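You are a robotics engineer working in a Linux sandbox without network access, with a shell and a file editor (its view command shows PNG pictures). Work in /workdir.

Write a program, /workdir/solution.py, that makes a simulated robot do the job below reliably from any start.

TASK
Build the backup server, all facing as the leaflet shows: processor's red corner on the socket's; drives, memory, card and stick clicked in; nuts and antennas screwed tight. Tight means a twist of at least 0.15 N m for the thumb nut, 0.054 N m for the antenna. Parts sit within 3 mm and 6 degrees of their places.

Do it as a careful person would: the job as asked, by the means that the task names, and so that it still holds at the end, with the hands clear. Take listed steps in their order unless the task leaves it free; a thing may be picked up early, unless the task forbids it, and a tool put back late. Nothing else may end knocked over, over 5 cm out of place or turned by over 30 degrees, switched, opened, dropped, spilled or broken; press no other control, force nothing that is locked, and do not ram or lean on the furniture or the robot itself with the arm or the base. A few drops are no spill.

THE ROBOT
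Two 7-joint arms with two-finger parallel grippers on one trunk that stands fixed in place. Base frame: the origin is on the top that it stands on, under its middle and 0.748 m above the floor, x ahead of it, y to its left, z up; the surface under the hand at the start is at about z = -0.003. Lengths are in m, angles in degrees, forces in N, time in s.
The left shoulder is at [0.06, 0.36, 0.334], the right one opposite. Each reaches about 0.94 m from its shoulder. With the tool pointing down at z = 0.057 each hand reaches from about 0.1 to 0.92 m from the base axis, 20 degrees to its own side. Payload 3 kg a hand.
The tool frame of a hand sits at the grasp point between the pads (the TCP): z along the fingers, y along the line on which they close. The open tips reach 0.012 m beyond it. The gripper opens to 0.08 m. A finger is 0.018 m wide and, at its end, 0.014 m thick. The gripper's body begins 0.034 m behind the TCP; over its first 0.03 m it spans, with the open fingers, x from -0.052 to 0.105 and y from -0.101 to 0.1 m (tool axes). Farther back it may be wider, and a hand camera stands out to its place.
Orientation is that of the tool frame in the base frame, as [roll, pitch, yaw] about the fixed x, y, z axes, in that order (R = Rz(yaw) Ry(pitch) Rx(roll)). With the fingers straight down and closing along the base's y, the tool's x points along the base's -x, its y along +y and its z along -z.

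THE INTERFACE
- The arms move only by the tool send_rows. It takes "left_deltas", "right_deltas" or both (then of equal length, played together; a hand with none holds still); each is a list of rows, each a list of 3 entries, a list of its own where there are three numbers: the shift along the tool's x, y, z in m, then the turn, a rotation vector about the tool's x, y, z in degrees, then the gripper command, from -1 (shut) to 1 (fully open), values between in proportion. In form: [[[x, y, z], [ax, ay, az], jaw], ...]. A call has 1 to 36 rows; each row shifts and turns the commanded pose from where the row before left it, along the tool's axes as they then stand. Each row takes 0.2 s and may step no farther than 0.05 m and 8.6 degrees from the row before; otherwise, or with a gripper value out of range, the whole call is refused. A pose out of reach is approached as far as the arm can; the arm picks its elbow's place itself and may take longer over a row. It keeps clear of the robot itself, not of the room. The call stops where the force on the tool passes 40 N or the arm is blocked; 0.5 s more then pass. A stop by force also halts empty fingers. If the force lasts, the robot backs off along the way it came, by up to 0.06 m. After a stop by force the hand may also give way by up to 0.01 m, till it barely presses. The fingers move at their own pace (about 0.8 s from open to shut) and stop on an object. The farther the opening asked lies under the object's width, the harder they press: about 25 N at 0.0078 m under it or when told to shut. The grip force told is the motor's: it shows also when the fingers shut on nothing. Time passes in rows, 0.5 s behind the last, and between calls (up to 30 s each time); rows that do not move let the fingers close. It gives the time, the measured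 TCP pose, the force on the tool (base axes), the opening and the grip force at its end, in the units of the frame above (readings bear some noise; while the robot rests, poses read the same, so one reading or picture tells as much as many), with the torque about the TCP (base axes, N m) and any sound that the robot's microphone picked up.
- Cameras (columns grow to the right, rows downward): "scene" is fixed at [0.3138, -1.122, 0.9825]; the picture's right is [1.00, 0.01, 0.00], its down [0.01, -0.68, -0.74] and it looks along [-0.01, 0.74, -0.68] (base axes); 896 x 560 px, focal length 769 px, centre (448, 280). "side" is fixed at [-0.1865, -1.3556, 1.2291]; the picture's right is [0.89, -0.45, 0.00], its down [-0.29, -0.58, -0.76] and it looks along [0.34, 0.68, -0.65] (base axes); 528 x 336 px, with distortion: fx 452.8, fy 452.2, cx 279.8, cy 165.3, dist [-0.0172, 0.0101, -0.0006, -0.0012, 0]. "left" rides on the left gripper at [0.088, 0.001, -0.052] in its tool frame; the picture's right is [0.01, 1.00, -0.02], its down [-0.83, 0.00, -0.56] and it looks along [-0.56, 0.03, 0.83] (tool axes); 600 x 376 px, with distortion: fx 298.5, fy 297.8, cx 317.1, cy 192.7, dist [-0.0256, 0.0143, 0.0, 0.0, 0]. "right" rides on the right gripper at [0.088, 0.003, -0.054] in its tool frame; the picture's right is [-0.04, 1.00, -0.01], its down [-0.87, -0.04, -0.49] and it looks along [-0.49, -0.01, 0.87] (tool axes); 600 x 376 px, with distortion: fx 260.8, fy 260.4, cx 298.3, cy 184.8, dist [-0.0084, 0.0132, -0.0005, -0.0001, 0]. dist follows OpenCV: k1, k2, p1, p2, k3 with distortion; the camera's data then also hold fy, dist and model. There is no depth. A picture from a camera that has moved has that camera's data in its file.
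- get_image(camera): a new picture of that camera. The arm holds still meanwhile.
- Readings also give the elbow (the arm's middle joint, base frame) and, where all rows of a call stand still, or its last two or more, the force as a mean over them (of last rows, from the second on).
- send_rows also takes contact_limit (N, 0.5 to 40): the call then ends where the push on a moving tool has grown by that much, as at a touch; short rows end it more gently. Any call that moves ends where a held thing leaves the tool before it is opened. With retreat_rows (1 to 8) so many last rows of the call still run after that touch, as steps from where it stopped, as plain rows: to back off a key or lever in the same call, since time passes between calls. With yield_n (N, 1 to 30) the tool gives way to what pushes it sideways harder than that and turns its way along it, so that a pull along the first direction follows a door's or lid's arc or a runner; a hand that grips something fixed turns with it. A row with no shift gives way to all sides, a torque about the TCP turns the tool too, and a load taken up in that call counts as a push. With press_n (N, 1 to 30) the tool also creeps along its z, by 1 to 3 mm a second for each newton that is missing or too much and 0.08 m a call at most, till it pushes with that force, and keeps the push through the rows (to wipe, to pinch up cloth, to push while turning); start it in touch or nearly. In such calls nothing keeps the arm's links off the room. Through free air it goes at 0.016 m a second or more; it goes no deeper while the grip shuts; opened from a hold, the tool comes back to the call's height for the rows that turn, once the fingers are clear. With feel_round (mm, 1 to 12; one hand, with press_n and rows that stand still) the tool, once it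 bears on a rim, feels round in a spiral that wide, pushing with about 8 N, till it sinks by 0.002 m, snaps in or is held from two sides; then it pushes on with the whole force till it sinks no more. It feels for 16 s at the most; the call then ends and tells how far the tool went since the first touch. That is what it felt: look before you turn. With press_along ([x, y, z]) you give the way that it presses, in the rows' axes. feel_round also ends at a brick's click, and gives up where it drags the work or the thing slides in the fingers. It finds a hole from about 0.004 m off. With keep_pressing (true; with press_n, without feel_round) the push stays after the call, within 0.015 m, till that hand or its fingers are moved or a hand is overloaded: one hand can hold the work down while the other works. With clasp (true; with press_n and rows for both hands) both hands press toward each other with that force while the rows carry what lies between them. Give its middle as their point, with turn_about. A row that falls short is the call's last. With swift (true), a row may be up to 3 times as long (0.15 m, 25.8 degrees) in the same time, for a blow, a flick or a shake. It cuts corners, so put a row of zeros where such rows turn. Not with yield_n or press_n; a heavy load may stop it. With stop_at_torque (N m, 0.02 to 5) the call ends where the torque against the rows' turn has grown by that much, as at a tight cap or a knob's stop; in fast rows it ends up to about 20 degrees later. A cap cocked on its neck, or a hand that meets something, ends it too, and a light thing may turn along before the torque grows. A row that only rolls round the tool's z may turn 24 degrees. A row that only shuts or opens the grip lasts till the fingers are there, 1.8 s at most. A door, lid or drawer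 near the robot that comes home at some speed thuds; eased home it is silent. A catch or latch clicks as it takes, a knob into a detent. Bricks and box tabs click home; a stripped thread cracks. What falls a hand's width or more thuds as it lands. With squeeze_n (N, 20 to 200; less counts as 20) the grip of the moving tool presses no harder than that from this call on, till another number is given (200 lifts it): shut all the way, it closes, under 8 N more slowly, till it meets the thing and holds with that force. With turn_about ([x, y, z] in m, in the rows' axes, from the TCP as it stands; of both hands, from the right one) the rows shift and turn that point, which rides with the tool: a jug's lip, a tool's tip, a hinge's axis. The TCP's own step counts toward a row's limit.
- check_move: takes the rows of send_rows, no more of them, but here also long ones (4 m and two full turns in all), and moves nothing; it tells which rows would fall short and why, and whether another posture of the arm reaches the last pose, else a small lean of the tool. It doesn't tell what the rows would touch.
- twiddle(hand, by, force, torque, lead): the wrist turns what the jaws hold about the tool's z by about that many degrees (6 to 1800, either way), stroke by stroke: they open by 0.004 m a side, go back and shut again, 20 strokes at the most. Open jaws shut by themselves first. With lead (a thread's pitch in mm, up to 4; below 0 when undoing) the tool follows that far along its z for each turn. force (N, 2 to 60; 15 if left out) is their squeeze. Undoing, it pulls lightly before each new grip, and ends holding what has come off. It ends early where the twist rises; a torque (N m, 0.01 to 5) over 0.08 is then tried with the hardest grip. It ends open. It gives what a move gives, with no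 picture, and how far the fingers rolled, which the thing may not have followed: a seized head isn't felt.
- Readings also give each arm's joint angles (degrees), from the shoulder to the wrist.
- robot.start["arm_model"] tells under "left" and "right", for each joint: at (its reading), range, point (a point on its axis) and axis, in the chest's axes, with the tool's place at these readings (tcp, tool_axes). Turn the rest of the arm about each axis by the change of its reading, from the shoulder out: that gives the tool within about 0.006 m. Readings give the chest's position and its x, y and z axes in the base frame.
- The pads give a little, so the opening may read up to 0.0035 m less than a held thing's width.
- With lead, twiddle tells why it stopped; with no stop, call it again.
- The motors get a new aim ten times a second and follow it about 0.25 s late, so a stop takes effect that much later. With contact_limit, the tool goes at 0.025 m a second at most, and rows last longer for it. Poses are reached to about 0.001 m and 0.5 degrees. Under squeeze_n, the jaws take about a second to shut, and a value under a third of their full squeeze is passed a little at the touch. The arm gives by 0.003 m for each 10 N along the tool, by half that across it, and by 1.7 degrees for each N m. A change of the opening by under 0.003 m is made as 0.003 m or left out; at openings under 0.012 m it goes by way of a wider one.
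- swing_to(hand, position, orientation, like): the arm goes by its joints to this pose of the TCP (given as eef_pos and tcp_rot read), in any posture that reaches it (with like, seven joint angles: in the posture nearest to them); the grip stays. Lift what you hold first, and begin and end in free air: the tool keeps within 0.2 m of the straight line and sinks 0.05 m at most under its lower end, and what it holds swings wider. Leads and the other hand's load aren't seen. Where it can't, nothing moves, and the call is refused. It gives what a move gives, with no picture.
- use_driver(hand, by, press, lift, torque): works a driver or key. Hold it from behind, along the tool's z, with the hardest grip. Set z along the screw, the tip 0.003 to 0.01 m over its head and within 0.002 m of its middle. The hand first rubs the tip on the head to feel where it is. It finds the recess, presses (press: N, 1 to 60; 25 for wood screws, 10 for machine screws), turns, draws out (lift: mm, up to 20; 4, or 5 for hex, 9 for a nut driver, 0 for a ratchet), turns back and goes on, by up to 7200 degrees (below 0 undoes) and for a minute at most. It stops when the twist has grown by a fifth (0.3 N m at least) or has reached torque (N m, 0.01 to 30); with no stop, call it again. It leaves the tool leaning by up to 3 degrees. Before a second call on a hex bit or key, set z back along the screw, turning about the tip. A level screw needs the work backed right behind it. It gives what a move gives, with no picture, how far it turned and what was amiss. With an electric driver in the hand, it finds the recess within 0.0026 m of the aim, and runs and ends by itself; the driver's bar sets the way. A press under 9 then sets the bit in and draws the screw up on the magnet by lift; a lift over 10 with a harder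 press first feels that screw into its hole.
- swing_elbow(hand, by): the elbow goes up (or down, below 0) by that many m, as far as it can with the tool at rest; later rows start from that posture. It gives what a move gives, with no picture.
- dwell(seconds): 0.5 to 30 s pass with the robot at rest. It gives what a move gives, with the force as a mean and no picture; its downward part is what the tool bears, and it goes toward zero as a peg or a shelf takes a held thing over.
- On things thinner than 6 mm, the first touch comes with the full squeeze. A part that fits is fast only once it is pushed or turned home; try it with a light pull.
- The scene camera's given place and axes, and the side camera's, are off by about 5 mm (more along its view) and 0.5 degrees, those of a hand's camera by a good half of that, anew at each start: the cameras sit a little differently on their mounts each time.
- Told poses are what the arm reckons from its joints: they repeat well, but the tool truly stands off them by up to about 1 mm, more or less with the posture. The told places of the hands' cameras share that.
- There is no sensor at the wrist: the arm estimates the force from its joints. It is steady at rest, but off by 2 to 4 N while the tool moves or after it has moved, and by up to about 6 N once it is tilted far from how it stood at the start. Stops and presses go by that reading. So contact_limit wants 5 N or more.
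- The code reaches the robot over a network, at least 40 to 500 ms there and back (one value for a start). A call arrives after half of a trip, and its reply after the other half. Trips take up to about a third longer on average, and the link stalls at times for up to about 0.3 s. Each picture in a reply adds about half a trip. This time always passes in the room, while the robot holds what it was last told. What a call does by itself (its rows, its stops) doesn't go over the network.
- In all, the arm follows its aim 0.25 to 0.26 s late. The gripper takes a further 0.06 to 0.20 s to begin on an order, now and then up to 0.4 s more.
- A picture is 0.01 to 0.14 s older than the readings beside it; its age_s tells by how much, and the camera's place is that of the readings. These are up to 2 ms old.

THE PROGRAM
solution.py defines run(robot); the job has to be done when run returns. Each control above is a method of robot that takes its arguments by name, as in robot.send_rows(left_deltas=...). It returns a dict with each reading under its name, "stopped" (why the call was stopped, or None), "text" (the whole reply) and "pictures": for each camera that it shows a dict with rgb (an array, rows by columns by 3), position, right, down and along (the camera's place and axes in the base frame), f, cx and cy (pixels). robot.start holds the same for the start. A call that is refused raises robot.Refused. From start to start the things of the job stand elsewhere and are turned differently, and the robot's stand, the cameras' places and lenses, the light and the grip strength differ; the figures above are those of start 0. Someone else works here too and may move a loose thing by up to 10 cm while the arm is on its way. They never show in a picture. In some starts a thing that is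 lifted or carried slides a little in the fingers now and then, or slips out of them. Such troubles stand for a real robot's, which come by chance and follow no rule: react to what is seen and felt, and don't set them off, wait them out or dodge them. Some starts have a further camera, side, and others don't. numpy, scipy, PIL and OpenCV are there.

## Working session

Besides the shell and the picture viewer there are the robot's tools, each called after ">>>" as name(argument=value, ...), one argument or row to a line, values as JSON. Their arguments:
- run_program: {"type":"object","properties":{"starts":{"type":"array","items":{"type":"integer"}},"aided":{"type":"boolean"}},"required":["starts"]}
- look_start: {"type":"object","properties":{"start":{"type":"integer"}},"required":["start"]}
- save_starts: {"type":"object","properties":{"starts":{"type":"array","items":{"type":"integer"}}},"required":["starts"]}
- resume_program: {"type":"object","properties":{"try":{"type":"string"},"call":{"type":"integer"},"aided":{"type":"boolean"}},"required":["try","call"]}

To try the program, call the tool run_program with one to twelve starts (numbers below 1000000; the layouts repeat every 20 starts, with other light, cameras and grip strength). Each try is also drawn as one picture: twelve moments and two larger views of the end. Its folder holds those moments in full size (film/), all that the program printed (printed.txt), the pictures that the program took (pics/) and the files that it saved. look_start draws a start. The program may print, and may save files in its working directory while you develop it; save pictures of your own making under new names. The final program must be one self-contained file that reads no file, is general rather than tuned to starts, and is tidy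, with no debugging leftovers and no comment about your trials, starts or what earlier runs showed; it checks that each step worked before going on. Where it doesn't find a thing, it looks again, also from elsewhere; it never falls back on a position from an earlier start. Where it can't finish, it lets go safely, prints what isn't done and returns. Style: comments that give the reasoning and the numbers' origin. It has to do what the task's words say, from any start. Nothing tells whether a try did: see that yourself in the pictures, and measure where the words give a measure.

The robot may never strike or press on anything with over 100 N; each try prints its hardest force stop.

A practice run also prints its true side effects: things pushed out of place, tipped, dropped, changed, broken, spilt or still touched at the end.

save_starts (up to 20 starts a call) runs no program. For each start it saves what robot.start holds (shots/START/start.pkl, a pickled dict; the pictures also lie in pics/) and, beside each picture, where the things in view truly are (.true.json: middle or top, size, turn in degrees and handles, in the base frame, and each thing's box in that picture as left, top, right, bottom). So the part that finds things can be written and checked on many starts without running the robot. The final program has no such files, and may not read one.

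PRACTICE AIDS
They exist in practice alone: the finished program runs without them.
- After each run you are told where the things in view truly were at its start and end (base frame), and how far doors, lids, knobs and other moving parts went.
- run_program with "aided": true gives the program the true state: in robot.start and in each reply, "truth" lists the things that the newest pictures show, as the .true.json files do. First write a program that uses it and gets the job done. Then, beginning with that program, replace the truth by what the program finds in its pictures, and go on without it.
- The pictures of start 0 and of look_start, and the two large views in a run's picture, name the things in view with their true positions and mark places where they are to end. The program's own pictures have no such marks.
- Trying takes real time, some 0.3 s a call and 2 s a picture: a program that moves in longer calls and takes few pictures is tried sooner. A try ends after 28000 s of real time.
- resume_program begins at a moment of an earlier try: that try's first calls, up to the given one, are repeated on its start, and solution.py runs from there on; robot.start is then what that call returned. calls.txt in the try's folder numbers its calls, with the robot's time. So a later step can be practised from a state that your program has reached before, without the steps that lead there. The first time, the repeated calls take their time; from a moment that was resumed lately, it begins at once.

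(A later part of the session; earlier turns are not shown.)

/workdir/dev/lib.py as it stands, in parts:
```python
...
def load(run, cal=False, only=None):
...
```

View /workdir/v/b.png

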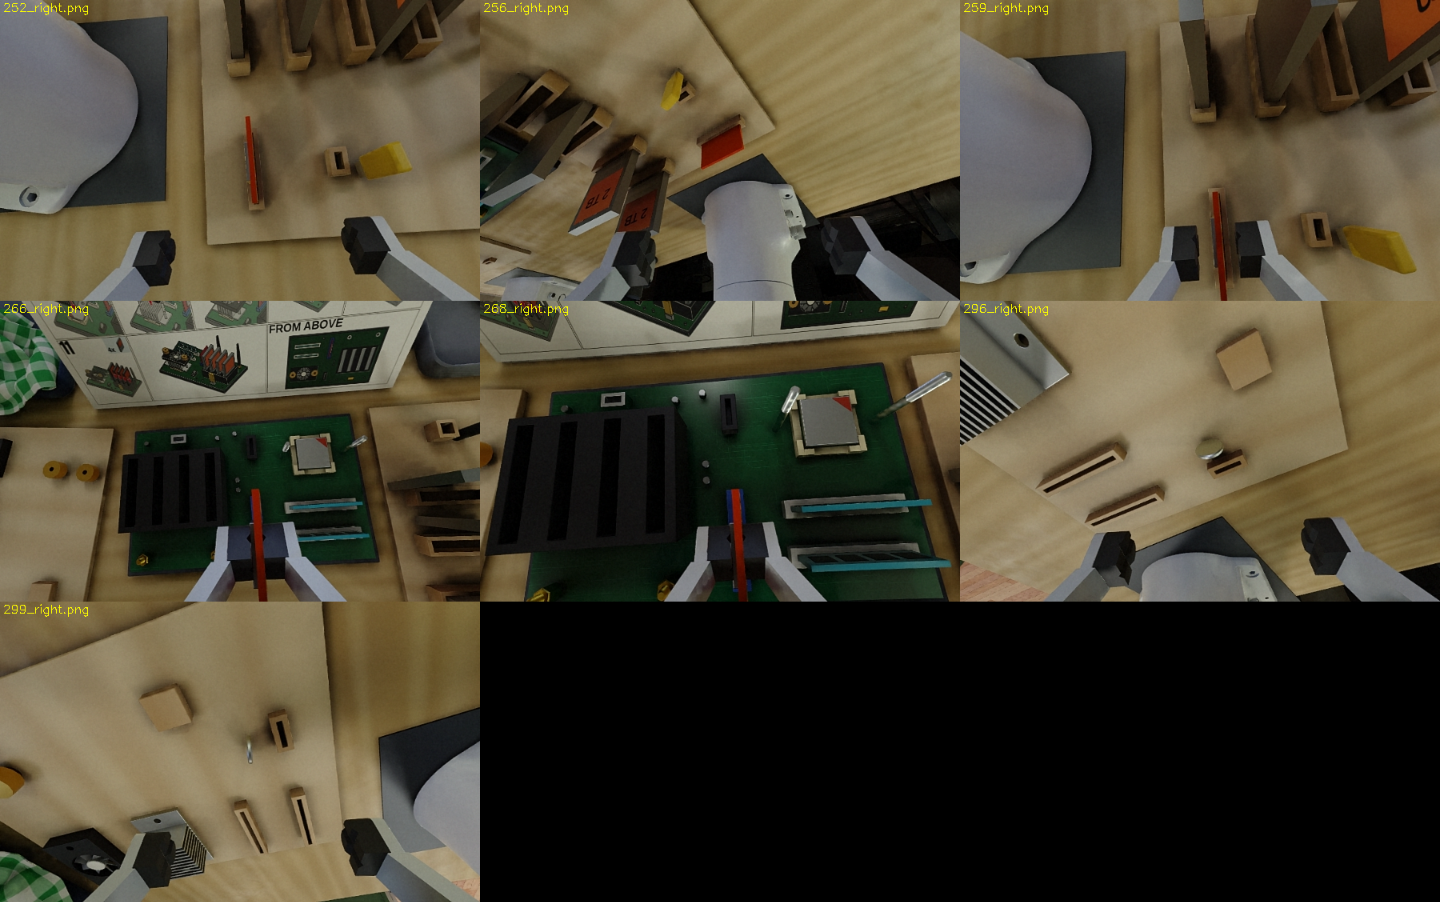

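View /workdir/v/a.png

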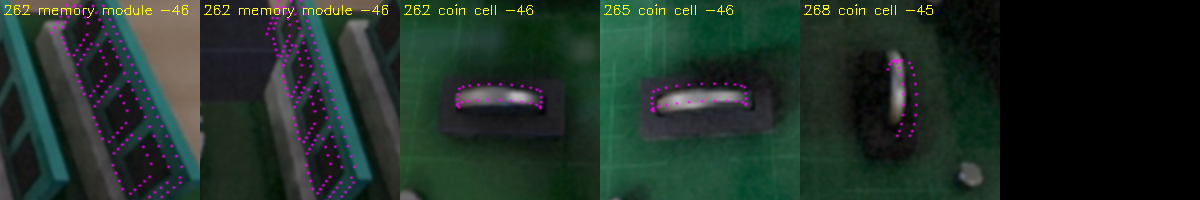

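```bash
cd /workdir && sed -n 294,318p runs/055_start261/calls.txt | tr '\n' ';'; echo; ls runs/055_start261/pics/*.png | sed 's/.*\///' | sort -n | awk -F_ '$1>200 && $1<330' | tr '\n' ' '; echo; python - <<'EOF'
import glob, json, cv2, numpy as np
fs = sorted(glob.glob('/workdir/runs/055_start261/pics/*.png'), key=lambda p:int(p.split('/')[-1].split('_')[0]))
fs = [f for f in fs if 300 <= int(f.split('/')[-1].split('_')[0])][:4]
ims=[]
for f in fs:
    j=json.load(open(f[:-3]+'json')); print(f.split('/')[-1], np.round(j['position'],3), {k:v for k,v in j.items() if 'time' in k or 'age' in k})
    im=cv2.imread(f); cv2.putText(im,f.split('/')[-1],(3,14),0,.5,(0,255,255)); ims.append(im)
cv2.imwrite('/workdir/v/c.png', np.vstack([np.hstack(ims[i:i+2]) for i in (0,2)]))
EOF
```

```text
294 491.1 s check_move;295 493.2 s send_rows;296 493.4 s get_image;297 493.6 s check_move;298 496.4 s send_rows;299 496.4 s get_image;300 496.6 s check_move;301 499.6 s send_rows;302 499.7 s get_image;303 500.0 s check_move;304 502.8 s send_rows;305 502.9 s get_image;306 503.1 s check_move;307 506.1 s send_rows;308 506.2 s get_image;309 510.9 s check_move;310 517.2 s send_rows;311 517.4 s get_image;312 517.5 s check_move;313 517.7 s check_move;314 517.8 s check_move;315 517.9 s check_move;316 518.1 s check_move;317 518.2 s check_move;318 518.4 s check_move;
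208_right.png 211_right.png 214_right.png 220_right.png 222_right.png 249_right.png 252_right.png 256_right.png 259_right.png 266_right.png 268_right.png 296_right.png 299_right.png 302_right.png 318_left.png 321_left.png 324_left.png 327_left.png 
302_right.png [0.234 0.144 0.125] {'age_s': 0.066}
318_left.png [0.229 0.092 0.338] {'age_s': 0.08}
321_left.png [0.37  0.094 0.365] {'age_s': 0.091}
324_left.png [0.368 0.183 0.365] {'age_s': 0.085}
```

View /workdir/v/c.png

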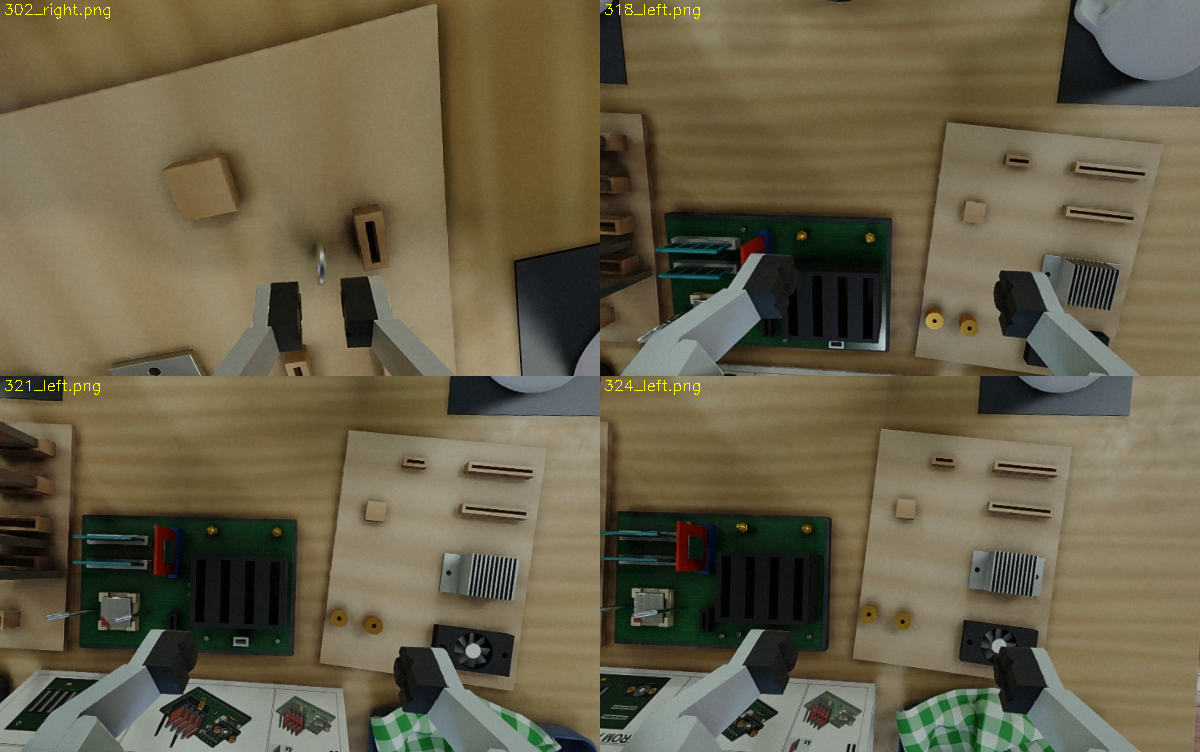

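```bash
cd /workdir && cmp solution.py runs/055_start269/solution.py && echo "identical to the tried file" && grep -n -i -E "trial|earlier run|practice|debug|TODO|start [0-9]|truth|pickle|imread|imwrite|\bopen\(|np\.load|sleep" solution.py; echo "--- prints"; grep -n "print(" solution.py; echo "--- order"; grep -n -B1 -A1 "^LEAFLET_ORDER" solution.py; echo "--- tight"
```

```text
identical to the tried file
--- prints
2440:                print(f'{kind.name}: {trouble}')
2463:                print('While leaving off:', trouble)
2471:        print('Stopped:', repr(trouble))
2474:    print('Not done: ' + ', '.join(left) if left else 'The server is built.')
--- order
369-    front=(lattice((-22, 0, 22), -5.1, (55, 80, 87)), lattice((-25, 0, 25), 0, 100.3)))
370:LEAFLET_ORDER = [PROCESSOR, MEMORY, CARD, CELL, HEAT_SINK, FAN, NUT, ANTENNA, STICK, DRIVE]
371-PLAINEST_FIRST = [FAN, HEAT_SINK, MEMORY, DRIVE, CARD, STICK, ANTENNA, PROCESSOR, NUT, CELL]
--- tight
```

View /workdir/runs/055_start262/film.png

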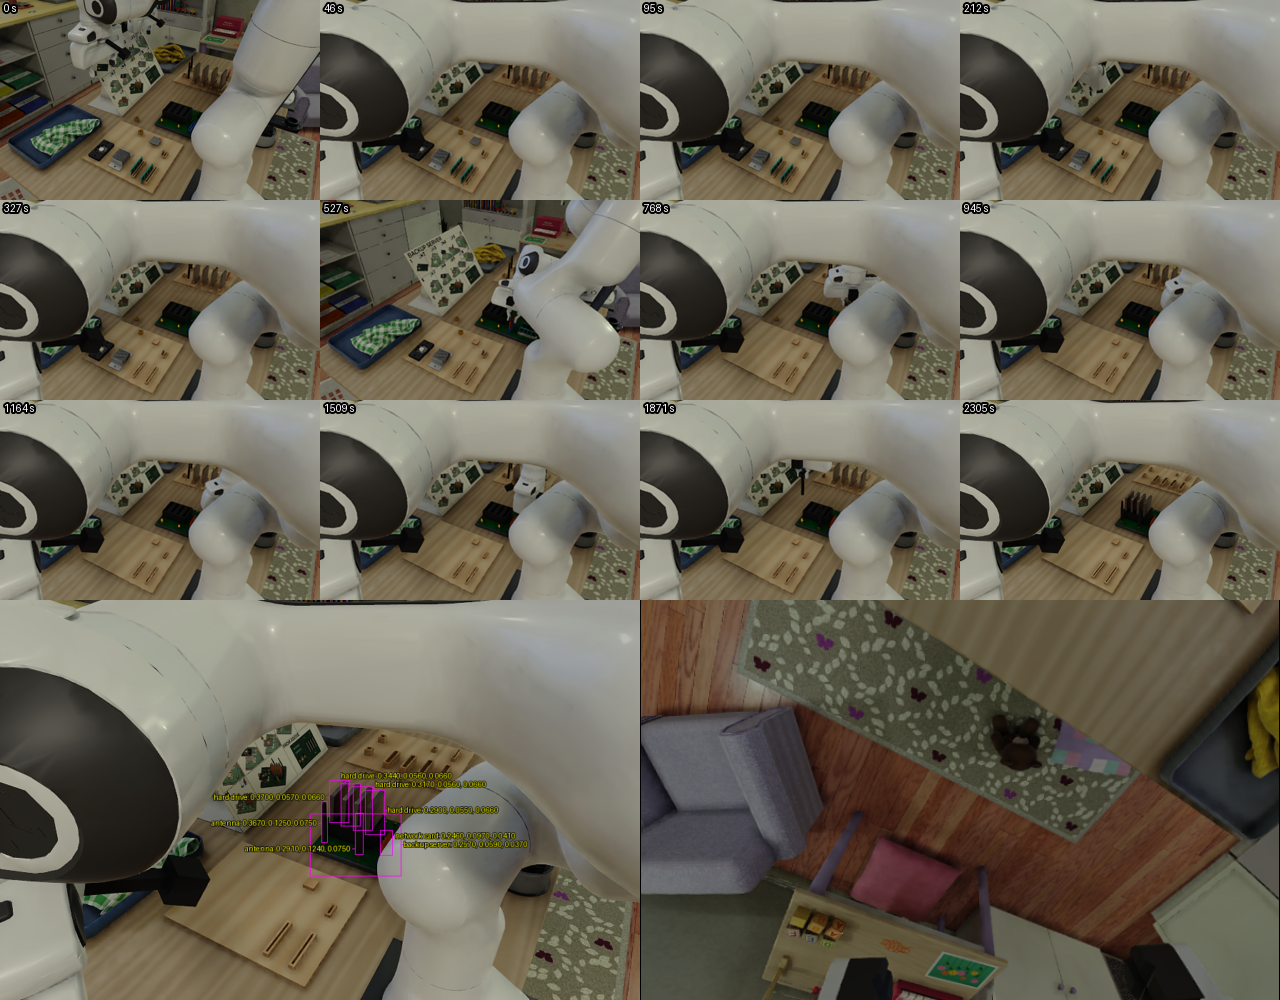

